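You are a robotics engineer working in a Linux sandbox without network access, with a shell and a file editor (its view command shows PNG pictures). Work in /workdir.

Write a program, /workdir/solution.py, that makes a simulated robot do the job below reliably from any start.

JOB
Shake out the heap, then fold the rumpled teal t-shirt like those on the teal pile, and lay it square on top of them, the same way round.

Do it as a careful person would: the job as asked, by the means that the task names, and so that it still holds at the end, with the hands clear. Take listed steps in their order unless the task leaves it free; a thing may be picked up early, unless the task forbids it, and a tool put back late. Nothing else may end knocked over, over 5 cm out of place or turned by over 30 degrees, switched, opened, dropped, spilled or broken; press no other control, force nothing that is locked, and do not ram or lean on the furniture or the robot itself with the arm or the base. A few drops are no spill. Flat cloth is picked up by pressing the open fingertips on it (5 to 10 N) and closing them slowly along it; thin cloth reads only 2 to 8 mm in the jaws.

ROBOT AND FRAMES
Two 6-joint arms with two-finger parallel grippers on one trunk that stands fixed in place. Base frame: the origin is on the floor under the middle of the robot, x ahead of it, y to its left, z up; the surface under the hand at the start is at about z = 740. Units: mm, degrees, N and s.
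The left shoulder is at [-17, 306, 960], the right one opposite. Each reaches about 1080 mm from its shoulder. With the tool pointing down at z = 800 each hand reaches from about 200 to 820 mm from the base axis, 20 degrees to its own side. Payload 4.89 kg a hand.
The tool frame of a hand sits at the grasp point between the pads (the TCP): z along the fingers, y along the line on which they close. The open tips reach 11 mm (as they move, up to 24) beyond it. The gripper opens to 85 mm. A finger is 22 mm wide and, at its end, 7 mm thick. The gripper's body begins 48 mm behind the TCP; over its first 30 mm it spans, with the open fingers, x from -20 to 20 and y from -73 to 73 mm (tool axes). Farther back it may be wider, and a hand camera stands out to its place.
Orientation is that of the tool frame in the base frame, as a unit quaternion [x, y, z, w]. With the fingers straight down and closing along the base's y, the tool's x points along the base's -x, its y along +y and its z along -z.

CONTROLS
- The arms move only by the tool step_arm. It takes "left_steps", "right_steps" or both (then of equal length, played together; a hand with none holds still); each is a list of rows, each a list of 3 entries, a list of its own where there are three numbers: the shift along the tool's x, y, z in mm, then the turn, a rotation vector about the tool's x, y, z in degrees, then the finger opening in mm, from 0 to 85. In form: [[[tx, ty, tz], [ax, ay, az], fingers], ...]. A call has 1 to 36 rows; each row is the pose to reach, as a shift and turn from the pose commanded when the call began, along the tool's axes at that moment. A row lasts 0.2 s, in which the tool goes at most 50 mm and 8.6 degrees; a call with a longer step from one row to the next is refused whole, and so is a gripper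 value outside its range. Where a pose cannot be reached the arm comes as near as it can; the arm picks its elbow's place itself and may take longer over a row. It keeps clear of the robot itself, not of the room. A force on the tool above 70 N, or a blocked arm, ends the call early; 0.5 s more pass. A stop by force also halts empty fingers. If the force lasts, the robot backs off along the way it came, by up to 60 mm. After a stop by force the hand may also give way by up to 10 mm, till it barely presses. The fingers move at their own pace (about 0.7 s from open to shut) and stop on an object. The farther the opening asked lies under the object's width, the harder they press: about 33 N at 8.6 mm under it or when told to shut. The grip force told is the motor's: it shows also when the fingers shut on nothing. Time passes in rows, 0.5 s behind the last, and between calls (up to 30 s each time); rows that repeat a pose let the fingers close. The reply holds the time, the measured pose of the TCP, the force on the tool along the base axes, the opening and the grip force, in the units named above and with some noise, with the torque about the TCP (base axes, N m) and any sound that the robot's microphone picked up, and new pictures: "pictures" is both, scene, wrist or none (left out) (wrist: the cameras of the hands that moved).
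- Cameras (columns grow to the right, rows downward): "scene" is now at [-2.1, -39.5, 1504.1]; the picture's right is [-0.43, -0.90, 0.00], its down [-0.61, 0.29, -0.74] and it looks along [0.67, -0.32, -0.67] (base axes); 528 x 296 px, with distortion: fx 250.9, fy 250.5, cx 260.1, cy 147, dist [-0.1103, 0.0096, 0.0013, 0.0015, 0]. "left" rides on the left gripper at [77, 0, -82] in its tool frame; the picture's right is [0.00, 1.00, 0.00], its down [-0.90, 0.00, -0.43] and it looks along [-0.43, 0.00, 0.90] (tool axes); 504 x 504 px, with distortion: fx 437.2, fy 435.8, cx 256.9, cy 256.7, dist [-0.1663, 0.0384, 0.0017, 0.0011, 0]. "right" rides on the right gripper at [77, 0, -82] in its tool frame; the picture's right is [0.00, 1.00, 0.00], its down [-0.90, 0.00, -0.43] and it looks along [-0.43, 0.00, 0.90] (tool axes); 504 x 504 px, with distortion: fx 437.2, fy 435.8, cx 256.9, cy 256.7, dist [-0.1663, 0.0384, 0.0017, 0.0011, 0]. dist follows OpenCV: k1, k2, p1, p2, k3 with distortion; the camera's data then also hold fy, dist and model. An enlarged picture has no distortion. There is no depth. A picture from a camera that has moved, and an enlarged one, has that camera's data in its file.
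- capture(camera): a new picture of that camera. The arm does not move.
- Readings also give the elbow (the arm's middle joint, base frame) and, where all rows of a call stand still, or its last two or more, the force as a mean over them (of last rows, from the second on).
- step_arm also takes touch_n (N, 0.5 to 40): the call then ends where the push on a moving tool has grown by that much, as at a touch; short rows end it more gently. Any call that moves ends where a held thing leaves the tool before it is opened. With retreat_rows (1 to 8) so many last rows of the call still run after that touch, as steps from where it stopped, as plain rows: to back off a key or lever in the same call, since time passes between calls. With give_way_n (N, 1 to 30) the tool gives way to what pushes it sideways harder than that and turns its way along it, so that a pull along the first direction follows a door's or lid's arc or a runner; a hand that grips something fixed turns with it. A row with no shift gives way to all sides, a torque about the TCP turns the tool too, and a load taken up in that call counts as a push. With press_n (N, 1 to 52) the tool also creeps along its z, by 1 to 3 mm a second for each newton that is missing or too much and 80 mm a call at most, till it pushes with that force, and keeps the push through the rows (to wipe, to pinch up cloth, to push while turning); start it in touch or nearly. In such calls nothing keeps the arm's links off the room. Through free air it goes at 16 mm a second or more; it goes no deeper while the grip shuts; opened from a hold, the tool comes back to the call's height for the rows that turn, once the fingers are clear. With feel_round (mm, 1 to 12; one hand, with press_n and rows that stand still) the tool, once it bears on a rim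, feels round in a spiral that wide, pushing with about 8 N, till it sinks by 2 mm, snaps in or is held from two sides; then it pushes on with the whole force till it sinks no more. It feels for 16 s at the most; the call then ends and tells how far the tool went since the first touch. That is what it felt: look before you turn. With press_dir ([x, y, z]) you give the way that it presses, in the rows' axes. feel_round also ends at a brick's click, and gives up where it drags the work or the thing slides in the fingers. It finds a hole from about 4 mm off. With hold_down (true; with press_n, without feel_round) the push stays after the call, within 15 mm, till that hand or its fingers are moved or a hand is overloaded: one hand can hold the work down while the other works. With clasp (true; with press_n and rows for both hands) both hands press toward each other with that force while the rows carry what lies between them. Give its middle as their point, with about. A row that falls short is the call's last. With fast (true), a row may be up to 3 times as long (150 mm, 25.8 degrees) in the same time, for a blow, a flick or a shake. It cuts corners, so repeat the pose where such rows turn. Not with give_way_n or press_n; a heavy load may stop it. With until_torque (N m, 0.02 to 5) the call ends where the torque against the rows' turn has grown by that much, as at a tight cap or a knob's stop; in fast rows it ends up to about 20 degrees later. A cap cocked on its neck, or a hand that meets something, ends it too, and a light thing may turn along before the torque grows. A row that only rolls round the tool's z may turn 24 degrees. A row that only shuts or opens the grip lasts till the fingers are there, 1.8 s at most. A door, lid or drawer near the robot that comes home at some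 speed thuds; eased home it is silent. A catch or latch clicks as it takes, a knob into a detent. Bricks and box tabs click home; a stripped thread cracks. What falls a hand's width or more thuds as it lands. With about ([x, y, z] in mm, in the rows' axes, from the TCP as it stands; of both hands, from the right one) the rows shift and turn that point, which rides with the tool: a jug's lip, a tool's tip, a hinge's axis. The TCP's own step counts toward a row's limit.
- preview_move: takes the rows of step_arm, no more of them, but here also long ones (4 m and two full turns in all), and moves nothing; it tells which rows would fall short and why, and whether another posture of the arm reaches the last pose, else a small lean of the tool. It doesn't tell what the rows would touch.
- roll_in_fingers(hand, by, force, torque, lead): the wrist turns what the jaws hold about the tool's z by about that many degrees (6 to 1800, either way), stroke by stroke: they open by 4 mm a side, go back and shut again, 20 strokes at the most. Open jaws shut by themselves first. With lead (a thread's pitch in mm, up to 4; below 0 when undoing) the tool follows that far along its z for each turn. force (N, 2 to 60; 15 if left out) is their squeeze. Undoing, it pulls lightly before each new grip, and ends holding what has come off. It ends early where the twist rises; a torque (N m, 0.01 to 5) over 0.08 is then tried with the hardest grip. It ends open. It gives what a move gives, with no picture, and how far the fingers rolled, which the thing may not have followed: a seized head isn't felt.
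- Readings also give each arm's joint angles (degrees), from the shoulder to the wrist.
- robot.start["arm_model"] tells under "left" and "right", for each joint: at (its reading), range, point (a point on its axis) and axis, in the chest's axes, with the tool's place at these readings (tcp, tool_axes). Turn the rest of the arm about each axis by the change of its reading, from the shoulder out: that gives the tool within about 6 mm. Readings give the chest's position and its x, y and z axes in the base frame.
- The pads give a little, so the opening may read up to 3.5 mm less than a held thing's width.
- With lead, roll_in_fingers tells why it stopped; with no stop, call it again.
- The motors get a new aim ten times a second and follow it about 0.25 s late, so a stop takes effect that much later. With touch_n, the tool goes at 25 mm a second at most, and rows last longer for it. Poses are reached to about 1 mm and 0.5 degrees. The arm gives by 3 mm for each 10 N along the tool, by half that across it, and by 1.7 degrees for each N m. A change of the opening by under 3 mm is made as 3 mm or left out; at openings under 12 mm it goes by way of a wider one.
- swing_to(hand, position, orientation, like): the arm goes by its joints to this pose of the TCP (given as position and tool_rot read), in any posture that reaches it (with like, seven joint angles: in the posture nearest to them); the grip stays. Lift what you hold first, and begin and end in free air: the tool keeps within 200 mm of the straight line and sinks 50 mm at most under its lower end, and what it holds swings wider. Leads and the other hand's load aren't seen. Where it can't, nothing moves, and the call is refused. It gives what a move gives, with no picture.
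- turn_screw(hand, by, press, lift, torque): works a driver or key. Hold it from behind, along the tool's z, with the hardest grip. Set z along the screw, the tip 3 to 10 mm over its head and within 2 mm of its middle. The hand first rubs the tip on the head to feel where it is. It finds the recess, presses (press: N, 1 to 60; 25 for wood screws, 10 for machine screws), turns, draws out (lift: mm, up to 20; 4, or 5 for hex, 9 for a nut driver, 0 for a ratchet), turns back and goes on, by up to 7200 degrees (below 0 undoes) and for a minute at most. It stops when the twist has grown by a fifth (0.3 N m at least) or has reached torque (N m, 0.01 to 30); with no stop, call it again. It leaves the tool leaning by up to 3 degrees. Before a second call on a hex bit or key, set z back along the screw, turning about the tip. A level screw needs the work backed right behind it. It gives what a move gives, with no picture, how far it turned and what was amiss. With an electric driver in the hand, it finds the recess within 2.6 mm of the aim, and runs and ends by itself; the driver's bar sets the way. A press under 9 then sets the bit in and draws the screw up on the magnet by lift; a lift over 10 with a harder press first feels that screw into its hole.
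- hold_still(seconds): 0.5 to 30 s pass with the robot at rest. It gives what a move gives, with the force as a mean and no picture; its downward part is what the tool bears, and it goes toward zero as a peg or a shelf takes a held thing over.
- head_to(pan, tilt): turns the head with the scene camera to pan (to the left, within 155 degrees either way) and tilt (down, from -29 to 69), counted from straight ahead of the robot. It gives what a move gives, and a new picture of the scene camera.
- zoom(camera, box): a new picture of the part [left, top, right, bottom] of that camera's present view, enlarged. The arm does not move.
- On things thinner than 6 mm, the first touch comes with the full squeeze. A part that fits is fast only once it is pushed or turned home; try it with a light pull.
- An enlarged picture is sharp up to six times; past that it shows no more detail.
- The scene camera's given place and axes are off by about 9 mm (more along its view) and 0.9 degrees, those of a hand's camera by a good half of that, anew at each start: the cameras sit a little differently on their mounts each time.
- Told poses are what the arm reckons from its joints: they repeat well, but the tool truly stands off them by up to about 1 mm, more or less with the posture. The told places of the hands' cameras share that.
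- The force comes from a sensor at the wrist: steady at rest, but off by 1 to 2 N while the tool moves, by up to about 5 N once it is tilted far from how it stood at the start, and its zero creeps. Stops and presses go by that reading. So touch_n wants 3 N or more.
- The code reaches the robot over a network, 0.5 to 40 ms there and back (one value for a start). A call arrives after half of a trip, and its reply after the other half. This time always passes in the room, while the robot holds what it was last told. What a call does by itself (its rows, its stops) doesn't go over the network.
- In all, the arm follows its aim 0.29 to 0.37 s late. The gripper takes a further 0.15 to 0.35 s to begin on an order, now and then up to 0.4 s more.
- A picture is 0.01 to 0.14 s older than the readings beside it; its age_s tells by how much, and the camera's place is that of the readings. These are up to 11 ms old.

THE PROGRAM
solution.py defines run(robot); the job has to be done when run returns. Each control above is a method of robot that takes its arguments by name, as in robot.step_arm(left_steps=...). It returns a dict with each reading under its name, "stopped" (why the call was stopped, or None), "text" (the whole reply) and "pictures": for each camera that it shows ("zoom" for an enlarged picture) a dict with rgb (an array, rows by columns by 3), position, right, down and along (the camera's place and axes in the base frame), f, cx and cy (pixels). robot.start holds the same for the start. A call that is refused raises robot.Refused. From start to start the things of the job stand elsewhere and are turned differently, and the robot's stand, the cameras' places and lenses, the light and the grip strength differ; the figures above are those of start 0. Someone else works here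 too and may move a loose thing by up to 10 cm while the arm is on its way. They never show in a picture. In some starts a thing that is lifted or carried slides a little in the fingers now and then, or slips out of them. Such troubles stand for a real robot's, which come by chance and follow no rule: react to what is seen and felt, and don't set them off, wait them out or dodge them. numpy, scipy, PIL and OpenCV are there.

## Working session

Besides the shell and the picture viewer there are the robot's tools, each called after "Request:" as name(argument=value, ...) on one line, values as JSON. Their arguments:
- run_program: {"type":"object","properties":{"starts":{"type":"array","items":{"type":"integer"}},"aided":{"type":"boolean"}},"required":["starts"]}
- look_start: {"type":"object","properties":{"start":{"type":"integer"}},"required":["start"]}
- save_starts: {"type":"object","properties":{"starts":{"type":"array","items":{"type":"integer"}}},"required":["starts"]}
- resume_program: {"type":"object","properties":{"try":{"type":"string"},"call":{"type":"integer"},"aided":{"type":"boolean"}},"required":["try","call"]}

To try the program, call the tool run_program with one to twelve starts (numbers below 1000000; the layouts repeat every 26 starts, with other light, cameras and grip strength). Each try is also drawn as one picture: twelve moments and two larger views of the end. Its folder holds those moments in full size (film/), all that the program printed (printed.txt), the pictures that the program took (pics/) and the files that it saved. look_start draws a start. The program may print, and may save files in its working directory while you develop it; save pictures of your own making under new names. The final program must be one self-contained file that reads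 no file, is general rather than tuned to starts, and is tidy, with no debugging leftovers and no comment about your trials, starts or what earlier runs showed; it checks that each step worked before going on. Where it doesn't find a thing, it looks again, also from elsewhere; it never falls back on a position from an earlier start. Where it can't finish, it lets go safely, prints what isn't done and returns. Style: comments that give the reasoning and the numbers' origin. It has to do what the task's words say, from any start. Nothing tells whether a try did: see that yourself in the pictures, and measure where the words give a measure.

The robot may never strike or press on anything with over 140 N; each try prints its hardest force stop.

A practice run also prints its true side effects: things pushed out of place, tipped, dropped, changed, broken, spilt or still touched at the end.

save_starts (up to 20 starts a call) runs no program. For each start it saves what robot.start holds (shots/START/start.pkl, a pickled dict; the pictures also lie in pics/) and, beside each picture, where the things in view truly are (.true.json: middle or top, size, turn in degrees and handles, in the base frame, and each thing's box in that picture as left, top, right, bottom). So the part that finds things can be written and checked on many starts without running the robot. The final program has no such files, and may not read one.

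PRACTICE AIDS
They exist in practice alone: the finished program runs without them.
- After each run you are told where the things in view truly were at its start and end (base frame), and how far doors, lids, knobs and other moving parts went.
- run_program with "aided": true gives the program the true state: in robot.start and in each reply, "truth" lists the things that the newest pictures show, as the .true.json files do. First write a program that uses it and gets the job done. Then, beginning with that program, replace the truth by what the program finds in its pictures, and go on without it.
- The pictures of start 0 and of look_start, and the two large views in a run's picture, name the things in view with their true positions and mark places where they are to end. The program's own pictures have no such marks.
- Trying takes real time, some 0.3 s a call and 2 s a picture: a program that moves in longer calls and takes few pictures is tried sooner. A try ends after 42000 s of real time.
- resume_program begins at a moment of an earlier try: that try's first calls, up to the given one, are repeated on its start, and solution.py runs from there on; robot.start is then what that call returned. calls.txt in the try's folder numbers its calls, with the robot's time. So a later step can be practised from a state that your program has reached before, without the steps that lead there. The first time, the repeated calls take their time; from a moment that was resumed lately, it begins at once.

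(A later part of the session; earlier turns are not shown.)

```bash
cd /workdir && cat dev/p1*.py
```

```text
"""Shake out a rumpled t-shirt, fold it like those on the pile and lay it on top of them.

Plan
  1. Take the heap by two corners, pull it taut, shake it and lay it down: the hem comes free.
  2. Take the hem and lay the shirt out face up, its collar away from the robot.
  3. For each side, lift the line of the fold till the side hangs free, and lay it back down
     on top of that side. This leaves a strip as wide as the pile, the sleeves underneath.
  4. Lift the strip where it is to be folded across, so that it hangs double, and draw it onto
     the pile with the collar half uppermost.
  5. Square it up, smooth it, and measure it against the pile; if it is not neat, begin again.
Every step ends with a look, and what is seen decides the next step; so a slip or a shirt that
someone has moved only costs a repeat. Units: mm, degrees, N; base frame.
"""
import cv2
import numpy as np
from scipy.ndimage import gaussian_filter1d, maximum_filter1d, minimum_filter1d
from scipy.optimize import least_squares
from scipy.spatial.transform import Rotation as Rot

HANDS = ('left', 'right')
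SIDE = {'left': 1, 'right': -1}          # sign of y on each hand's side
UP = np.array([0.0, 0.0, 1.0])

# The work place, measured in the scene camera's picture: a table in the corner of a room.
TABLE = 740.0
TABLE_AREA = (190, 890, -890, 590)       # x from, x to (back wall), y from, y to (left wall)

# The garment, measured lying flat.
SHIRT_WIDTH = 316.0
SHIRT_LENGTH = 428.0                     # hem to collar
ARMPIT = 255.0                           # from the hem
CUFF_SPAN = 480.0                        # with the sleeves spread; pulled taut they span 510
COLLAR_TIPS = 106                        # between the two ends of the collar, its highest points
PRINT_MIDDLE = 290.0                     # from the hem; the print covers some 3500 square mm
OPEN_SIDE = 0.44 * SHIRT_WIDTH           # a side that reaches farther from the axis is not yet folded
SHIRT_AREA = 140e3                       # of its outline, in square mm


class Setback(Exception):
    """A step did not work; the shirt has to be looked at afresh."""


def unit(degrees):
    return np.array([np.cos(np.radians(degrees)), np.sin(np.radians(degrees))])


def bearing(v):
    return float(np.degrees(np.arctan2(v[1], v[0])))


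def wrap(degrees):
    return (degrees + 180) % 360 - 180


def leftward(v):
    return np.array([-v[1], v[0]])


# ------------------------------------------------------------------------------------ seeing

class Camera:
    """One picture with its lens and its pose, corrected by the mount's error if that is known."""

    def __init__(self, pic, mount=None, clear_rows=None):
        self.rgb = pic['rgb']
        self.lens = np.array([[pic['f'], 0, pic['cx']], [0, pic.get('fy', pic['f']), pic['cy']], [0, 0, 1]])
        self.dist = np.array(pic.get('dist', [0] * 5), float)
        self.axes = np.array([pic['right'], pic['down'], pic['along']], float).T
        self.place = np.array(pic['position'], float)
        self.rows = clear_rows or len(self.rgb)      # below these, a hand camera sees its fingers
        if mount is not None:
            self.place = self.place + self.axes @ mount[:3]
            self.axes = self.axes @ Rot.from_rotvec(mount[3:], degrees=True).as_matrix()

    def pixels(self, points):
        """Columns and rows of base points; off the picture for those behind or far aside."""
        q = (points - self.place) @ self.axes
        x, y = q[..., 0] / np.maximum(q[..., 2], 1), q[..., 1] / np.maximum(q[..., 2], 1)
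        k1, k2, p1, p2, _ = self.dist
        r2 = x * x + y * y
        gain = 1 + k1 * r2 + k2 * r2 * r2
        u = self.lens[0, 2] + self.lens[0, 0] * (x * gain + 2 * p1 * x * y + p2 * (r2 + 2 * x * x))
        v = self.lens[1, 2] + self.lens[1, 1] * (y * gain + 2 * p2 * x * y + p1 * (r2 + 2 * y * y))
        return np.where(r2 < 2.5, u, -9).astype(np.float32), np.where(r2 < 2.5, v, -9).astype(np.float32)

    def slopes(self, pixels):
        """Right and down per unit of depth for these pixels, free of distortion."""
        return cv2.undistortPoints(np.asarray(pixels, float).reshape(-1, 1, 2), self.lens, self.dist)[:, 0]

    def behind(self, points, z):
        """Where the lines of sight through these points meet the level z."""
        d = points - self.place
        return (self.place + d * (z - self.place[2]) / d[..., 2:])[..., :2]


def tealness(rgb):
    """Green over red, which shade hardly changes: 0.3 to 0.45 on the cloth, about 0 on the table."""
    rgb = rgb.astype(np.float32)
    return (rgb[..., 1] - rgb[..., 0]) / (rgb[..., 1] + rgb[..., 0] + 10)


TEAL = 0.14                              # under half way: the cloth pales at its rounded edges

# Innermost and topmost point of either open fingertip in a hand camera's axes, from the gripper's size.
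FINGERTIPS = np.array([[-43.3, 36, 120.6], [-46, 21.2, 112.4], [43.3, 36, 120.6], [46, 21.2, 112.4]])
MOUNT_PLAY = np.array([3, 3, 5, 0.35, 0.35, 0.35])   # how far off a hand camera is said to sit
PIXEL = 0.0023                           # one pixel of a hand camera as a slope


def see_fingertips(pic):
    """The slopes at which the open fingertips show, and the rows above them; None if unclear."""
    cam = Camera(pic)
    rgb = cv2.GaussianBlur(cam.rgb, (0, 0), 0.8)
    if (tealness(rgb[290:420]) > TEAL).mean() > 0.01:    # the cloth's dark folds would pass for fingers
        return None
    light = rgb.max(axis=2)
    dark = light < 0.5 * np.median(light[200:290])
    dark[:290] = False                   # the tips show at about row 335, give or take 35
    labels = cv2.connectedComponents(cv2.morphologyEx(dark.astype(np.uint8), cv2.MORPH_OPEN, np.ones((5, 5))))[1]
    seen, top = [], len(rgb)
    for side, corner in ((-1, labels[440:, :60]), (1, labels[440:, -60:])):
        if not corner.any():
            return None
        rows, cols = np.nonzero(labels == np.bincount(corner[corner > 0]).argmax())
        slopes = cam.slopes(np.c_[cols, rows])
        seen += [side * np.sort(side * slopes[:, 0])[7], np.sort(slopes[:, 1])[5]]
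        top = min(top, rows.min())
    return np.array(seen), int(top) - 6


def mount_misfit(mount, seen):
    """How badly a mount error (shift, turn) explains the fingertips, and how unlikely it is."""
    q = (FINGERTIPS - mount[:3]) @ Rot.from_rotvec(mount[3:], degrees=True).as_matrix()
    expected = np.array([q[0, 0], q[1, 1], q[2, 0], q[3, 1]]) / q[:, 2]
    return np.r_[(expected - seen) / (1.5 * PIXEL), mount / MOUNT_PLAY]


class Shape:
    """A patch of teal seen from above: its outline (anticlockwise, a point each mm) and its print."""

    def __init__(self, outline, print_points, whole, cut):
        self.outline = outline
        self.print = print_points        # one point for each square mm of the white print
        self.whole = whole               # False if it runs out of the pictures
        self.cut = cut                   # for each point: the pile or a picture's edge ends the patch here
        moments = cv2.moments(outline.astype(np.float32))
        self.area = moments['m00']
        self.middle = np.array([moments['m10'], moments['m01']]) / self.area

    def bend(self, reach):
        """At each point: the inner angle between chords of that reach, and the way inward."""
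        ahead = np.roll(self.outline, -reach, axis=0) - self.outline
        back = np.roll(self.outline, reach, axis=0) - self.outline
        start = np.degrees(np.arctan2(ahead[:, 1], ahead[:, 0]))
        inner = (np.degrees(np.arctan2(back[:, 1], back[:, 0])) - start) % 360
        return inner, wrap(start + inner / 2)

    def corners(self, widest=130):
        """Corners as dicts: index, place, way inward, angle, and angle at the very tip."""
        inner, inward = self.bend(22)
        tip, _ = self.bend(7)
        both = inner + tip
        best = np.min([np.roll(both, k) for k in range(-20, 21)], axis=0)
        return [dict(index=i, place=self.outline[i], inward=inward[i], angle=inner[i], tip=tip[i])
                for i in np.nonzero((both == best) & (inner < widest) & ~maximum_filter1d(self.cut, 9, mode='wrap'))[0]]


def top_view(cams, area, z, hide=None):
    """A map of area = (x from, to, y from, to) at the level z, a pixel to the mm, and what of it was seen.

    Each spot is read from the camera that looks down on it most steeply. hide lists the corners
    of something solid, the pile, whose picture is blacked out.
    """
    xs, ys = np.arange(area[0], area[1], dtype=np.float32), np.arange(area[2], area[3], dtype=np.float32)
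    grid = np.dstack([*np.meshgrid(xs, ys), np.full((len(ys), len(xs)), z, np.float32)])
    rgb, steepest = np.zeros(grid.shape, np.float32), np.zeros(grid.shape[:2])
    for cam in cams:
        u, v = cam.pixels(grid)
        steep = (cam.place[2] - z) / np.linalg.norm(grid - cam.place, axis=2)
        use = (u > 1) & (u < cam.rgb.shape[1] - 2) & (v > 1) & (v < cam.rows - 2) & (steep > steepest)
        view = cv2.GaussianBlur(cv2.remap(cam.rgb, u, v, cv2.INTER_LINEAR, borderMode=cv2.BORDER_REPLICATE), (0, 0), 1)
        if hide is not None:
            cv2.fillConvexPoly(view, cv2.convexHull((cam.behind(hide, z) - [xs[0], ys[0]]).astype(np.int32)), (0, 0, 0))
        rgb[use], steepest[use] = view[use], steep[use]
    return rgb, steepest > 0


def shapes(cams, area, z, hide=None, least=2500):
    """The teal patches in a top view that cover at least so many square mm, the largest first."""
    rgb, seen = top_view(cams, area, z, hide)
    teal, light = tealness(rgb), rgb[..., 0]
    blue = (rgb[..., 2] - rgb[..., 1]) / (rgb[..., 2] + rgb[..., 1] + 1)
    origin = np.array([area[0], area[2]], float)
    unseen = cv2.erode(seen.astype(np.uint8), np.ones((5, 5)), borderValue=0) == 0
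    blank = cv2.dilate((rgb.max(axis=2) == 0).astype(np.uint8), np.ones((7, 7))) > 0
    mask = cv2.morphologyEx((teal > TEAL).astype(np.uint8), cv2.MORPH_OPEN, np.ones((3, 3)))
    # Where the print runs over an edge, its lines (up to 10 mm wide) must not notch the outline.
    mask = cv2.morphologyEx(mask, cv2.MORPH_CLOSE, cv2.getStructuringElement(cv2.MORPH_ELLIPSE, (15, 15)))
    found = []
    for contour in cv2.findContours(mask, cv2.RETR_EXTERNAL, cv2.CHAIN_APPROX_NONE)[0]:
        if cv2.contourArea(contour) < least:
            continue
        inside = cv2.drawContours(np.zeros_like(mask), [contour], 0, 1, -1) > 0
        if np.median((teal - blue)[inside]) < 0.18:  # the cloth gives 0.23 or more, the robot's blue caps 0.15 at most
            continue
        points = contour[:, 0].astype(float)
        if cv2.contourArea(contour, oriented=True) < 0:
            points = points[::-1]
        points = np.mean([np.roll(points, k, axis=0) for k in range(-2, 3)], axis=0)
        run = np.r_[0, np.cumsum(np.linalg.norm(np.diff(points, axis=0), axis=1))]
        outline = np.c_[[np.interp(np.arange(run[-1]), run, points[:, k]) for k in (0, 1)]].T + origin
        white = inside & (teal < TEAL) & (light > 2 * np.median(light[inside]))
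        white &= cv2.erode(inside.astype(np.uint8), np.ones((7, 7))) > 0
        cut = blank[tuple(np.round(outline - origin).astype(int).T[::-1])]
        found.append(Shape(outline, np.argwhere(white)[:, ::-1] + origin, not (inside & unseen).any(), cut))
    return sorted(found, key=lambda shape: -shape.area)


def shift_of(shape, cam, xy, z, hide, reach=20):
    """How far the shape's outline near xy lies from where it was, as a close view shows it.

    Also gives the part of the view that even then does not match. Along a straight edge nothing
    can be told, so a shift costs a little.
    """
    x, y = np.round(xy).astype(int)
    rgb, seen = top_view([cam], (x - 90, x + 91, y - 90, y + 91), z, hide)
    now = np.where(tealness(rgb) > TEAL, 1, -1) * seen
    then = np.full((181 + 2 * reach,) * 2, -1, np.float32)
    cv2.fillPoly(then, [np.round(shape.outline - [x - 90 - reach, y - 90 - reach]).astype(np.int32)], 1)
    wrong = (seen.sum() - cv2.matchTemplate(then, now.astype(np.float32), cv2.TM_CCORR)) / 2
    shifts = reach - np.indices(wrong.shape)[::-1].reshape(2, -1).T
    best = np.argmin(wrong.ravel() + 1.5 * (shifts ** 2).sum(axis=1))
    return shifts[best].astype(float), wrong.ravel()[best] / max(seen.sum(), 1)


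def around(xy, half):
    """The part of the table within half a side of xy (a little more where cloth stands up before a wall)."""
    return (int(max(xy[0] - half, TABLE_AREA[0] - 20)), int(min(xy[0] + half, TABLE_AREA[1] + 40)),
            int(max(xy[1] - half, TABLE_AREA[2])), int(min(xy[1] + half, TABLE_AREA[3] + 20)))


class Frame:
    """Axes on the table that lie along a garment: (s, w) = toward the collar, to the left of that."""

    def __init__(self, origin, along):
        self.origin = np.asarray(origin, float)
        self.along = along / np.linalg.norm(along)
        self.across = leftward(self.along)

    def of(self, xy):
        return (np.asarray(xy) - self.origin) @ np.c_[self.along, self.across]

    def at(self, s, w):
        return self.origin + s * self.along + w * self.across


def line_fit(points):
    """Slope and offset of w over s, fitted once more without the worst fifth (puckers, stray corners)."""
    fit = np.polyfit(*points.T, 1)
    off = np.abs(np.polyval(fit, points[:, 0]) - points[:, 1])
    return np.polyfit(*points[off <= np.percentile(off, 80)].T, 1)


class Oblong:
    """A folded garment's outline as an oblong: a frame at its middle, its length and its width."""

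    def __init__(self, shape, along):
        frame = Frame(shape.middle, along)
        for _ in range(3):               # turn the frame till both long edges lie evenly about it
            p = frame.of(shape.outline)
            low, high = p[:, 0].min(), p[:, 0].max()
            flanks = p[(p[:, 0] > low + 25) & (p[:, 0] < high - 45)]     # the shoulders slope over 45 mm
            left, right = line_fit(flanks[flanks[:, 1] > 0]), line_fit(flanks[flanks[:, 1] < 0])
            slope, offset = (left + right) / 2
            frame = Frame(frame.at((low + high) / 2, offset), frame.along + slope * frame.across)
        p = frame.of(shape.outline)
        self.shape, self.frame = shape, frame
        self.length, self.width = np.ptp(p[:, 0]), left[1] - right[1]
        sides = np.where(p[:, 1] > 0, p[:, 1] - np.polyval(left, p[:, 0]), np.polyval(right, p[:, 0]) - p[:, 1])
        self.overhang = sides.max()      # how far anything stands out beyond the straight sides


def find_hem(shape):
    """The two corners of the hem, in the outline's order, or None.

    The hem is the one straight edge of the body's width from which two straight sides run off at
    right angles; at the top the sleeves spoil that. Folds can look much the same, so a tucked-in
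    corner is forgiven only when nearly all of the shirt shows.
    """
    if shape.area < 0.6 * SHIRT_AREA:    # hung from the cuffs, it shows three quarters
        return None
    least, narrowest = (60, 0.8) if shape.area > 0.85 * SHIRT_AREA else (45, 0.88)       # flaws in mm, part of the width
    best, corners, count = None, shape.corners(140), len(shape.outline)
    for a in corners:
        for b in corners:
            chord = b['place'] - a['place']
            width, between = np.linalg.norm(chord), (b['index'] - a['index']) % count
            if not narrowest < width / SHIRT_WIDTH < 1.12 or between > 1.25 * SHIRT_WIDTH:
                continue
            p = Frame(a['place'], chord).of(np.roll(shape.outline, -a['index'], axis=0))
            sides = p[-130], p[(between + 130) % count] - [width, 0]     # half way up to the armpits
            flaw = np.abs(p[:between, 1]).max() + sum(abs(side[0]) for side in sides) / 2 + abs(width - SHIRT_WIDTH) / 3
            if flaw < least and min(side[1] for side in sides) > 95:
                best, least = (a, b), flaw
    return best


def collar_of(shape, frame):
    """The point midway between the collar's two tips, which stand out at the far end of the frame."""
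    p = frame.of(shape.outline)
    column = np.round(p[:, 1] - p[:, 1].min()).astype(int)
    top = np.full(column.max() + 1, p[:, 0].max() - 60)
    np.maximum.at(top, column, p[:, 0])
    both = gaussian_filter1d(maximum_filter1d(top, 3), 3)
    both = (both[COLLAR_TIPS:] + both[:-COLLAR_TIPS]) / 2
    return frame.at(both.max() + 2, p[:, 1].min() + np.argmax(both) + COLLAR_TIPS / 2)


def find_pleat(shape, frame):
    """How much width a pleat takes from between the collar's two sharp tips, and w midway between them."""
    p = frame.of(shape.outline)
    collar = frame.of(collar_of(shape, frame))
    angle = shape.bend(7)[0]
    sharp = (angle < 140) & (angle == minimum_filter1d(angle, 13, mode='wrap'))
    w = p[sharp & (p[:, 0] > collar[0] - 16) & (np.abs(p[:, 1] - collar[1]) < COLLAR_TIPS / 2 + 12), 1]
    return (COLLAR_TIPS - np.ptp(w), (w.max() + w.min()) / 2) if len(w) > 1 else (0, collar[1])


def find_collar(shape):
    """A frame at the collar if that points away from the robot, with the print below it; else None."""
    if len(shape.print) < 1500:
        return None
    mark = shape.print.mean(axis=0)
    frame = Frame(mark, unit(0))
    for _ in range(3):
        collar = collar_of(shape, frame)
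        frame = Frame(collar, collar - mark)
    fits = abs(np.linalg.norm(collar - mark) - (SHIRT_LENGTH - PRINT_MIDDLE)) < 20 and abs(bearing(frame.along)) < 30
    return frame if fits else None


class Spread:
    """A shape read as the shirt with its collar away from the robot, its sides open or folded under.

    The frame starts at the middle of the hem. straight tells whether the reading fits: the shirt
    lies face up at its full length, with a straight hem.
    """

    def __init__(self, shape):
        self.shape, self.straight = shape, False
        frame = Frame(shape.middle, unit(0))
        for _ in range(3):
            p = frame.of(shape.outline)
            foot = p[:, 0].min()
            # Between the hem's corners, which may be tucked in, and the sleeves.
            body = p[(p[:, 0] > foot + 60) & (p[:, 0] < foot + 0.8 * ARMPIT)]
            if min((body[:, 1] > 0).sum(), (body[:, 1] < 0).sum()) < 50:
                return
            edges = {side: line_fit(body[side * body[:, 1] > 0]) for side in (1, -1)}
            middle = np.polyval(edges[1] + edges[-1], foot) / 2
            hem = p[(p[:, 0] < foot + 60) & (np.abs(p[:, 1] - middle) < 55)]
            if len(hem) < 50:
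                return
            hem_line = line_fit(hem[:, ::-1])
            slope = np.median([edges[1][0], edges[-1][0], -hem_line[0]])
            last, frame = frame, Frame(frame.origin, frame.along + slope * frame.across)
        collar = collar_of(shape, last)
        top, axis = last.of(collar)
        # A side that is still open lies half a width from the axis, which fixes the axis best.
        waist = foot + ARMPIT / 2
        halves = {side: side * (np.polyval(edge, waist) - axis) for side, edge in edges.items()}
        aside = [axis + side * (half - SHIRT_WIDTH / 2) for side, half in halves.items() if half > OPEN_SIDE]
        along = collar - last.at(waist, np.mean(aside)) if aside else frame.along
        self.length = top - np.polyval(hem_line, axis)
        self.frame = Frame(collar - self.length * along / np.linalg.norm(along), along)
        self.reach = {side: (side * self.frame.of(shape.outline)[:, 1]).max() for side in (1, -1)}
        mark = self.frame.of(shape.print).mean(axis=0) if len(shape.print) > 1000 else np.zeros(2)
        self.straight = (abs(self.length - SHIRT_LENGTH) < 17 and abs(bearing(along)) < 20
                         and np.linalg.norm(mark - [PRINT_MIDDLE, 0]) < 35
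                         and max(halves.values()) < 0.57 * SHIRT_WIDTH and abs(hem_line[0]) < 0.15
                         and np.abs(np.polyval(hem_line, hem[:, 1]) - hem[:, 0]).max() < 10)

    def edge(self, side, s):
        """How far from the axis a side that is folded under lies at s."""
        p = self.frame.of(self.shape.outline) * [1, side]
        return np.polyval(line_fit(p[(p[:, 1] > 0) & (np.abs(p[:, 0] - self.length / 2) < 0.4 * self.length)]), s)

    def end(self, sign, w):
        """s of the shoulder (+1) or the hem (-1) just inward of w."""
        p = self.frame.of(self.shape.outline)
        return sign * (sign * p[np.abs(p[:, 1] - 0.9 * w) < 8, 0]).max()
```

```bash
cd /workdir && cat dev/p2_motion.py dev/p4_run.py; sed -n 1,260p dev/p3_job.py
```

```text
# ------------------------------------------------------------------------------------ moving

TIP = 24.0                               # nearly shut, the fingers end this far beyond the TCP
SHOULDER = {'left': np.array([60.0, 420, 960]), 'right': np.array([60.0, -420, 960])}   # on the first axes
ARM_SPAN = 805.0                         # upper arm and forearm are 817 long (the arm model), less a reserve
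ARM_FOLDED = 165.0                       # what they span with the elbow at the end of its range, and a reserve


class Pose:
    """Where the fingertips are, how the hand is turned, and its opening.

    yaw is the way that the hand's camera faces (the fingers close across it); lean is the level
    way in which the fingers point, as long as they are degrees off the vertical. A pose is one
    vector, so that poses can be blended without the wrist taking a short cut over its limit.
    """

    def __init__(self, tip, yaw, lean=(0, 0), jaw=0):
        self.v = np.array([*tip, yaw, *lean, jaw], float)
        self.tip, self.lean = self.v[:3], self.v[4:6]
        self.yaw, self.jaw = self.v[3], self.v[6]

    def but(self, xy=None, z=None, yaw=None, lean=None, jaw=None):
        return Pose([*(self.tip[:2] if xy is None else xy), self.tip[2] if z is None else z],
                    self.yaw if yaw is None else yaw, self.lean if lean is None else lean,
                    self.jaw if jaw is None else jaw)

    def raised(self, by):
        return self.but(z=self.tip[2] + by)

    def toward(self, other, part):
        v = self.v + part * (other.v - self.v)
        return Pose(v[:3], v[3], v[4:6], other.jaw)

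    def rot(self):
        return (Rot.from_rotvec([self.lean[1], -self.lean[0], 0], degrees=True)
                * Rot.from_euler('z', self.yaw, degrees=True) * Rot.from_quat([0, 1, 0, 0]))

    def tcp(self):
        return self.tip - TIP * self.rot().apply(UP)


def heading(hand, xy):
    return bearing(np.asarray(xy)[:2] - SHOULDER[hand][:2])


def wrist_point(hand, pose):
    """The end of the forearm. From the arm model: the wrist's middle lies 242 mm behind the TCP,
    134 mm inward of the arm's plane and 100 mm beyond the forearm's end."""
    along = pose.rot().apply(UP)
    middle = pose.tcp() - 242 * along - SHOULDER[hand]
    turn = bearing(middle) + SIDE[hand] * np.degrees(np.arcsin(min(1, 134 / np.hypot(*middle[:2]))))
    normal = np.r_[leftward(unit(turn)), 0]
    link = np.cross(along, normal)
    end = middle - 100 * link / np.linalg.norm(link)
    return SHOULDER[hand] + end - normal * (end @ normal)


def in_reach(hand, pose):
    """True if the arm gets there with its wrist (60 mm in radius) and hand (up to 70) clear of the walls."""
    end = wrist_point(hand, pose)
    middle = pose.tcp() - 242 * pose.rot().apply(UP)
    camera = pose.tcp() + pose.rot().apply([77, 0, -82])
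    return (ARM_FOLDED < np.linalg.norm(end - SHOULDER[hand]) < ARM_SPAN and np.hypot(*(middle - SHOULDER[hand])[:2]) > 255
            and abs(pose.yaw - heading(hand, end)) < 165 and end[1] < TABLE_AREA[3] - 65
            and max(middle[0] + 65, pose.tip[0] + 50, camera[0] + 30) < TABLE_AREA[1]
            and max(middle[1] + 65, pose.tip[1] + 50, camera[1] + 30) < TABLE_AREA[3])


def uncrossed(left, right):
    """True if the arms, seen from above, keep a wrist's width apart at these places, and more than if they swapped."""
    def gap(*places):
        a, b = (np.linspace(SHOULDER[hand][:2], xy, 40) for hand, xy in zip(HANDS, places))
        return np.linalg.norm(a[:, None] - b, axis=2).min()
    return gap(left, right) > max(100, gap(right, left) - 30)


def reaching(hand, pose):
    """The pose, with the fingers pointed away from the shoulder or toward it as far as the arm's reach asks."""
    outward = unit(heading(hand, pose.tip))
    for _ in range(20):
        span = np.linalg.norm(wrist_point(hand, pose) - SHOULDER[hand])
        if span > ARM_SPAN:
            pose = pose.but(lean=pose.lean + 2 * outward)
        elif span < ARM_FOLDED or np.hypot(*(pose.tcp() - 242 * pose.rot().apply(UP) - SHOULDER[hand])[:2]) < 255:
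            pose = pose.but(lean=pose.lean - 2 * outward)
    return pose


class Arms:
    """Moves the hands through poses given in the base frame."""

    def __init__(self, robot):
        self.robot = robot
        self.reply = robot.start
        self.pose = {}
        for hand in HANDS:
            opening = self.reply[hand + '_opening']
            self.pose[hand] = self.measured(hand, heading(hand, self.reply[hand + '_position']),
                                            min(opening, 85) if opening > 15 else 0)

    def measured(self, hand, near_yaw, jaw):
        rot = Rot.from_quat(self.reply[hand + '_tool_rot'])
        along = rot.apply(UP)
        lean = np.degrees(np.arccos(np.clip(-along[2], -1, 1))) * unit(bearing(along))
        yaw = bearing((Rot.from_rotvec([-lean[1], lean[0], 0], degrees=True) * rot).apply([-1, 0, 0]))
        return Pose(self.reply[hand + '_position'] + TIP * along, near_yaw + wrap(yaw - near_yaw), lean, jaw)

    def opening(self, hand):
        return self.reply[hand + '_opening']

    def holds(self, hand):
        return self.pose[hand].jaw == 0 and self.opening(hand) > 0.5     # one ply reads 0.7 mm, empty jaws 0

    def bite(self, hand):
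        """The thickness of the cloth in the jaws, which a squeeze of 33 N makes 1 mm less."""
        return self.opening(hand) + self.reply[hand + '_grasp_force'] / 33 if self.holds(hand) else 0

    def span(self):
        return np.linalg.norm(self.pose['left'].tip - self.pose['right'].tip)

    def steps(self, hand, poses):
        """The poses as the robot takes them: shifts and turns in the hand's present axes."""
        back, tcp = self.pose[hand].rot().inv(), self.pose[hand].tcp()
        return [[back.apply(p.tcp() - tcp).tolist(), (back * p.rot()).as_rotvec(degrees=True).tolist(), float(p.jaw)] for p in poses]

    def keep_apart(self, stages):
        """Asks the robot, without moving, whether the arms stay clear of each other through these stages."""
        stages = [self.pose] + stages
        rows = {hand + '_steps': self.steps(hand, [a[hand].toward(b[hand], k / 6) for a, b in zip(stages, stages[1:]) for k in range(1, 7)])
                for hand in HANDS}
        return 'other arm' not in self.robot.preview_move(**rows)['text']

    def play(self, rows, look=False, **options):
        """Runs one pose a row for each hand given. Raises Setback if they don't get there."""
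        count = len(next(iter(rows.values())))
        for first in range(0, count, 36):
            call = dict(options, **{hand + '_steps': self.steps(hand, poses[first:first + 36]) for hand, poses in rows.items()})
            if look and first + 36 >= count:
                call['pictures'] = 'wrist'
            self.reply = self.robot.step_arm(**call)
            short = False
            for hand, poses in rows.items():
                aim = poses[first:first + 36][-1]
                jaw = self.pose[hand].jaw if self.reply['stopped'] else aim.jaw
                got = self.measured(hand, aim.yaw, jaw)
                off = np.linalg.norm(got.tip - aim.tip)
                if 'press_n' in options:             # the aim now lies deeper: 3 mm for 10 N
                    self.pose[hand] = aim.but(z=got.tip[2] - 0.3 * max(0, self.reply[hand + '_ft_force'][2]))
                else:
                    self.pose[hand] = got if self.reply['stopped'] or off > 12 else aim
                    short |= off > 12
            if self.reply['stopped'] and 'touch_n' in options:
                return
            if self.reply['stopped'] or short:
                raise Setback(self.reply['stopped'] or 'an arm fell short')

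    def move(self, paths, stride=47.0, look=False, **options):
        """Goes through each hand's poses in straight lines, the hands in step, stride mm a row at most."""
        paths = {hand: path if isinstance(path, list) else [path] for hand, path in paths.items()}
        rows, at = {hand: [] for hand in paths}, dict(self.pose)
        for goals in zip(*paths.values()):
            count = 1
            for hand, goal in zip(paths, goals):
                turn = abs(goal.yaw - at[hand].yaw), np.linalg.norm(goal.lean - at[hand].lean)
                count = max(count, np.linalg.norm(goal.tip - at[hand].tip) / stride, np.hypot(*turn) / 8)
            count = int(np.ceil(count))
            for hand, goal in zip(paths, goals):
                rows[hand] += [at[hand].toward(goal, (k + 1) / count) for k in range(count)]
                at[hand] = goal
        if look:                         # a picture may be 0.14 s old: be at rest by then
            for hand in paths:
                rows[hand].append(at[hand])
        self.play(rows, look, **options)


def run(robot):
    amiss = Job(robot).do()
    print('Not done: %s.' % amiss if amiss else 'The shirt lies folded on the pile.')


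# ------------------------------------------------------------------------------------ the job

SURVEY_HEIGHT = 350.0                    # of the tips: the cameras are then 430 up and together see the whole shirt
HOVER = 75.0                             # of the tips, for a close look before a pinch
PINCH_FORCE = 6.0                        # within the 5 to 10 N that flat cloth asks for
SMOOTH_FORCE = 3.0                       # the least that the wrist feels reliably; more would drag the plies beneath
TWO_PLIES = 3.25                         # a thinner bite has missed the back, which would buckle up inside the shirt
FOUR_PLIES = 5.9                         # a thinner bite of the strip has missed a flap, which would swing out
# A pinch gathers the cloth between the open fingertips. It has to take every ply that lies there,
# so the opening grows with their number and where no seam joins them; too wide a one leaves a pucker.
CORNER_JAW, SHOULDER_JAW, HEM_JAW, STRIP_JAW = 24.0, 30.0, 38.0, 56.0
BELOW_COLLAR, BESIDE_COLLAR = 24.0, COLLAR_TIPS / 2 + 4      # a pinch there is above the shoulder that is folded under
OFF_BELOW = 24.0
CORNER_INSET = 13.0                      # from a right-angled corner: both open fingertips stand on cloth

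# Ways of both hands along the lane, as (x, height). The cloth trails behind them.
SHAKE_AT = (560, 440)                    # the shirt, 428 long, hangs clear of the table
LAY_AWAY = ((450, 400), (470, 320), (760, 40), (800, 8))     # from the cuffs, 330 above the hem
LAY_NEAR = ((310, 445), (330, 400), (670, 40), (715, 8))     # from the collar or a side, all within easy reach
# From the hem: a first, low pass spreads the sleeves; in the second the collar just leaves the table and unfolds.
LAY_TOWARD = ((730, 290), (560, 290), (350, 30), (650, 260), (745, 425), (745, 385), (640, 335), (360, 30), (310, 5))

# Far off points that tell the way to a corner of the shirt once it is laid down.
HUNG_LOWEST = (-3000, 0)                 # toward the robot
CUFFS_ASIDE = ((550, 3000), (550, -3000))                    # for the left and right hand, when the collar points away
CUFFS_ACROSS = ((3000, -2000), (-3000, -1000))               # when it points to the right

# By one hand, as (x, height, from the lane toward that hand): a diagonal of the shirt is 515 long.
TRAIL = ((330, 520, -100), (345, 430, -90), (700, 40, 130), (760, 8, 160))

# Lifting a side: (inward, up) at the top. Side and sleeve, 150 mm, must hang free; for the second
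# side no more than the strip's width may leave the table, or the first would fall open.
FIRST_LIFT, SECOND_LIFT = (175, 200), (152, 168)
# A fold is round, and it rolls outward by some 5 mm whenever it leaves the table. So the first is
# pinched inside the pile's edge, and the second less than the pile's width from where the first lies.
# Much less would not do: at a width of 158 mm the two flaps would meet.
FIRST_INSET, SECOND_INSET = 7.5, 4.0
TAPER = 5.5                              # of each side toward the hem, so that the hem half stays hidden if it lands askew
FROM_HEM, FROM_SHOULDER = 16.0, 26.0     # of those pinches: half a finger and 5 mm, and more where the shoulder slopes
STRETCH = 7.0                            # the hands part by this much, or the fold would sag and lie wavy
STRIP_SPREAD = 54.0                      # of the pinches from the strip's middle: amid the flaps, the wrists just clear
TOE_IN = 12.0                            # fingers that point inward keep the hanging flaps from swinging out
LEAST_TOE_IN = 5.0                       # parts the wrists by 40 mm, which they need close to the right shoulder
# Drawing the hanging strip onto the pile, as (way still to go, height) in parts of its hanging length.
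# Its ends first dip behind the pile, whose edge bends them the right way; a deep dip would drag the pile.
DRAW = ((1.3, 0.9), (1.0, 0.75), (0.74, 0.59), (0.44, 0.39), (0.15, 0.19))
PACKET = 30.0                            # thickness of the shirt when folded
TOLERANCE, STICKING_OUT = 25.0, 15.0     # as the job has them
STRIP_TOLERANCE = 18.0                   # for its width and its collar's place; the last fold may add to either
WIDENING = 4.0                           # the least that the strip's folds roll outward while it hangs
PILE_RIM = 2.0                           # of the pile's rounded edge, which pales against the board and is not outlined
SLACK = 10.5                             # a smooth collar, being curved, may lie this much narrower than it is
ROUNDS = 50                              # of looking and doing; the job takes eight if nothing goes wrong


def either_way(a, b):
    return (a, b), (b, a)


class Job:
    def __init__(self, robot):
        self.robot = robot
        self.arms = Arms(robot)
        self.mount = {hand: np.zeros(6) for hand in HANDS}
        self.clear_rows = {hand: 295 for hand in HANDS}
        self.fingertips = None           # for each hand, where its camera saw them
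        self.pile = None                 # an Oblong
        self.pile_top = None
        self.lane = None                 # y of the middle of the shirt when laid out
        self.tried = []                  # the names of the steps begun so far
        self.shaken = False
        self.laid_out = False            # by the hem, and not let hang since: no sleeve can be hidden beneath it
        self.aims = None                 # toward which the best corners for the two hands lie; a pair of points, or several
        self.missed = []                 # the places of corners that were tried since the shirt was last lifted
        self.near_pile = False           # the shirt was last held over the pile
        self.on_pile = False

    # ---- looking

    def hand_camera(self, hand):
        return Camera(self.arms.reply['pictures'][hand], self.mount[hand], self.clear_rows[hand])

    def pile_block(self, margin):
        """The corners of the pile, widened by a margin."""
        pile = self.pile
        return np.array([[*pile.frame.at(s * (pile.length / 2 + margin), w * (pile.width / 2 + margin)), z]
                         for s in (-1, 1) for w in (-1, 1) for z in (TABLE, self.pile_top + 3)])

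    @staticmethod
    def over(xy, yaw, ahead, z):
        """The pose at height z from which xy lies so far ahead of the camera, which rides 77 mm behind the tips."""
        return Pose([*(xy - (ahead - 77) * unit(yaw)), z], yaw, jaw=CORNER_JAW)

    def stand_clear(self, hands=HANDS):
        """Hands open, high and to the sides, where neither arm hides the table from the head."""
        poses = {'left': Pose([450, 300, 1050], 0, jaw=85), 'right': Pose([450, -400, 1100], 0, jaw=85)}
        self.arms.move({hand: poses[hand] for hand in hands})

    def from_head(self, z, hide=None, wanted=lambda shape: True):
        """Teal shapes on the table as the head sees them: straight ahead, else to either side."""
        self.stand_clear()
        for pan in (0, -35, 35):
            self.robot.head_to(pan=pan, tilt=50)
            pic = self.robot.zoom(camera='scene', box=[70, 50, 470, 275])['pictures']['zoom']
            area = (TABLE_AREA[0], TABLE_AREA[1] + 100, *TABLE_AREA[2:])
            found = [shape for shape in shapes([Camera(pic)], area, z, hide) if wanted(shape)]
            if found:
                return found
        return []

    def calibrate_hands(self):
        """A first guess at how each hand camera sits, from where it sees the open fingertips."""
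        self.fingertips = {}
        for left, right in (((450, 300), (450, -40)), ((520, 250), (450, -740)), ((600, 300), (600, -40))):     # till bare table lies behind them
            self.arms.move({'left': Pose([*left, 1020], 0, jaw=85), 'right': Pose([*right, 1020], 0, jaw=85)}, look=True)
            for hand in set(HANDS) - set(self.fingertips):
                found = see_fingertips(self.arms.reply['pictures'][hand])
                fit = found and least_squares(mount_misfit, np.zeros(6), args=(found[0],))
                if fit and fit.cost < 15:
                    self.fingertips[hand], self.clear_rows[hand] = found
                    self.mount[hand] = fit.x
            if len(self.fingertips) == 2:
                break

    def find_pile(self):
        """Finds the pile from the head, then measures it with the right hand's camera.

        Its print, seen from several sides, also gives its height and the last of the cameras' errors.
        """
        rough_top = TABLE + 45           # a board and two folded shirts; only a first guess
        printed = self.from_head(rough_top, wanted=lambda shape: len(shape.print) > 300)
        if not printed:
            raise Setback('the pile is not in sight')
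        # Should the loose shirt show its print too, the pile is the more compact of the two.
        mark = max(printed, key=lambda shape: shape.area / len(shape.outline) ** 2).print.mean(axis=0)
        views = []
        for hand, yaw, ahead, height in (('right', 0, 115, 300), ('right', 90, 60, 300), ('right', 90, 170, 300), ('left', -65, 150, 235)):
            pose = self.over(mark, yaw, ahead, rough_top + height)
            if hand == 'left':
                self.arms.move({'right': Pose([430, -680, 1050], 60, jaw=CORNER_JAW), 'left': Pose([420, 50, 1020], yaw, jaw=CORNER_JAW)})
            if in_reach(hand, pose):
                self.arms.move({hand: pose}, look=True)
                views.append((hand, self.arms.reply['pictures'][hand]))
        self.arms.move({'left': Pose([450, 100, 1000], -45, jaw=CORNER_JAW)})
        self.pile_top = self.calibrate(views, mark, rough_top)
        self.pile = self.measure_pile([Camera(pic, self.mount[hand], self.clear_rows[hand]) for hand, pic in views if hand == 'right'], mark)
        # The right sleeve is to lie 20 mm clear of the pile, the left hand to keep off the wall.
        self.lane = float(np.clip(self.pile_block(20)[:, 1].max() + CUFF_SPAN / 2, 100, 160))

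    def calibrate(self, views, mark, z):
        """Fits both mounts and the print's place to all views of the print; returns its height."""
        cams = [Camera(pic, self.mount[hand], self.clear_rows[hand]) for hand, pic in views]
        x, y = mark.astype(int)
        patch = tealness(top_view(cams[:1], (x - 45, x + 46, y - 45, y + 46), z)[0])
        sights = []
        for cam, (hand, pic) in zip(cams, views):
            match = cv2.matchTemplate(tealness(top_view([cam], (x - 75, x + 76, y - 75, y + 76), z)[0]), patch, cv2.TM_CCOEFF_NORMED)
            _, quality, _, shift = cv2.minMaxLoc(cv2.resize(match, None, fx=5, fy=5, interpolation=cv2.INTER_CUBIC))
            if quality > 0.6:
                q = (np.r_[(np.array(shift) - 2) / 5 - 30 + [x, y], z] - cam.place) @ cam.axes
                sights.append((hand, pic, q[:2] / q[2]))
        if len(sights) < 3:
            raise Setback('the print on the pile could not be followed from view to view')

        def misfit(v):
            mounts = dict(zip(HANDS, v[:12].reshape(2, 6)))
            parts = [mount_misfit(mounts[h], self.fingertips[h]) if h in self.fingertips else mounts[h] / MOUNT_PLAY for h in HANDS]
            for hand, pic, slopes in sights:
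                cam = Camera(pic, mounts[hand])
                q = (v[12:] - cam.place) @ cam.axes
                parts.append((q[:2] / q[2] - slopes) / PIXEL)
            return np.concatenate(parts)

        fit = least_squares(misfit, np.r_[self.mount['left'], self.mount['right'], x, y, z])
        if fit.cost > 40:                # some 13 terms are spare, so an honest fit leaves about 7
            self.fingertips = {}         # they may have been misread, and the print alone will do
            raise Setback('the views of the pile disagree')
        self.mount = dict(zip(HANDS, fit.x[:12].reshape(2, 6)))
        return fit.x[14]

    def measure_pile(self, cams, near):
        """The pile's outline, which its rounded edges put some 8 mm under its top."""
        found = [s for s in shapes(cams, around(near, 220), self.pile_top - 8) if s.whole and len(s.print) > 300]
        if not found:
            raise Setback('the pile is not wholly in view')
        shape = min(found, key=lambda s: np.linalg.norm(s.middle - near))
        box = cv2.boxPoints(cv2.minAreaRect(shape.outline.astype(np.float32)))
        pile = Oblong(shape, max(box[1] - box[0], box[2] - box[1], key=np.linalg.norm).astype(float))
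        if pile.overhang > 25:
            raise Setback('something lies against the pile')
        # The print is on the chest, some 25 mm off the middle and away from the collar.
        return Oblong(shape, -pile.frame.along) if pile.frame.of(shape.print)[:, 0].mean() > 0 else pile

    def look_down_on_pile(self):
        """The right hand's camera plumb over the pile, where the height of an edge hardly shifts it."""
        frame = self.pile.frame
        view = Pose([*frame.at(0, 44), self.pile_top + 330], bearing(frame.across), -16 * frame.across, CORNER_JAW)
        self.arms.move({'left': Pose([450, 130, 1000], -70, jaw=CORNER_JAW), 'right': reaching('right', view)}, look=True)
        return self.hand_camera('right')

    def survey(self, xy, z=3):
        """The shirt about xy, each half seen from above by one hand; z is the height of its edges."""
        for _ in range(2):
            xy = np.clip(xy, [400, -150], [650, 220])        # where both hands get above it
            self.arms.move({hand: reaching(hand, self.over(xy, -90 * SIDE[hand], 240, TABLE + SURVEY_HEIGHT)) for hand in HANDS}, look=True)
            found = shapes([self.hand_camera(hand) for hand in HANDS], around(xy, 340), TABLE + z, self.pile_block(8))
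            if not found:
                raise Setback('the shirt is not where it was laid')
            if found[0].whole:
                break
            xy = (found[0].outline.min(axis=0) + found[0].outline.max(axis=0)) / 2
        return found[0]

    def find_shirt(self):
        """The loose shirt wherever it lies: first from the head, then from above."""
        found = self.from_head(TABLE + 25, self.pile_block(25))
        if not found:
            self.on_pile = self.near_pile            # the one place where it can't be told from the other shirts
            raise Setback('the shirt is not in sight')
        xy = found[0].middle
        if xy[1] > -170:
            return self.survey(xy)
        # The left hand doesn't reach so far; meanwhile it comes as near as it may.
        view = reaching('right', self.over(xy, 0, 105, TABLE + 345))
        self.arms.move({'right': view, 'left': Pose([480, max(60, xy[1] + 330), 950], -55, jaw=CORNER_JAW)}, look=True)
        found = shapes([self.hand_camera('right')], around(xy, 330), TABLE + 3, self.pile_block(8))
        if not found:
            raise Setback('the shirt is not where the head saw it')
        return found[0]

    # ---- taking hold and letting go

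    @staticmethod
    def pinch_pose(hand, xy, yaws, jaw):
        """The pose that sets both fingertips down at xy, leaning no more than the arm's reach asks; or None."""
        yaws = [heading(hand, xy) + wrap(yaw - heading(hand, xy)) for yaw in yaws]
        for tilt in range(0, 37, 4):
            for yaw in yaws:
                for lean in (tilt, -tilt):
                    # A leaning finger, 22 mm wide, stands on the edge that is nearer the wrist.
                    pose = Pose([*(xy + np.clip(lean / 2, -5, 5) * unit(yaw)), TABLE + 11 * np.sin(np.radians(tilt))],
                                yaw, lean * unit(yaw), jaw)
                    if in_reach(hand, pose) and in_reach(hand, pose.raised(HOVER)):
                        return pose
        return None

    def corner_pose(self, hand, corner):
        inward = corner['inward']
        return self.pinch_pose(hand, corner['place'] + CORNER_INSET * unit(inward), (inward, inward + 180), CORNER_JAW)

    def take_corners(self, corners):
        """Pinches up a corner of the heap with each hand given, after a close look at it."""
        poses = {hand: self.corner_pose(hand, corner) for hand, corner in corners.items()}
        self.missed += [corner['place'] for corner in corners.values()]
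        self.arms.move({hand: [pose.raised(130), pose.raised(HOVER)] for hand, pose in poses.items()}, look=True)   # over the heap
        for hand, corner in corners.items():
            place = corner['place']
            seen = shapes([self.hand_camera(hand)], around(place, 70), TABLE + 3, self.pile_block(8), least=400)
```

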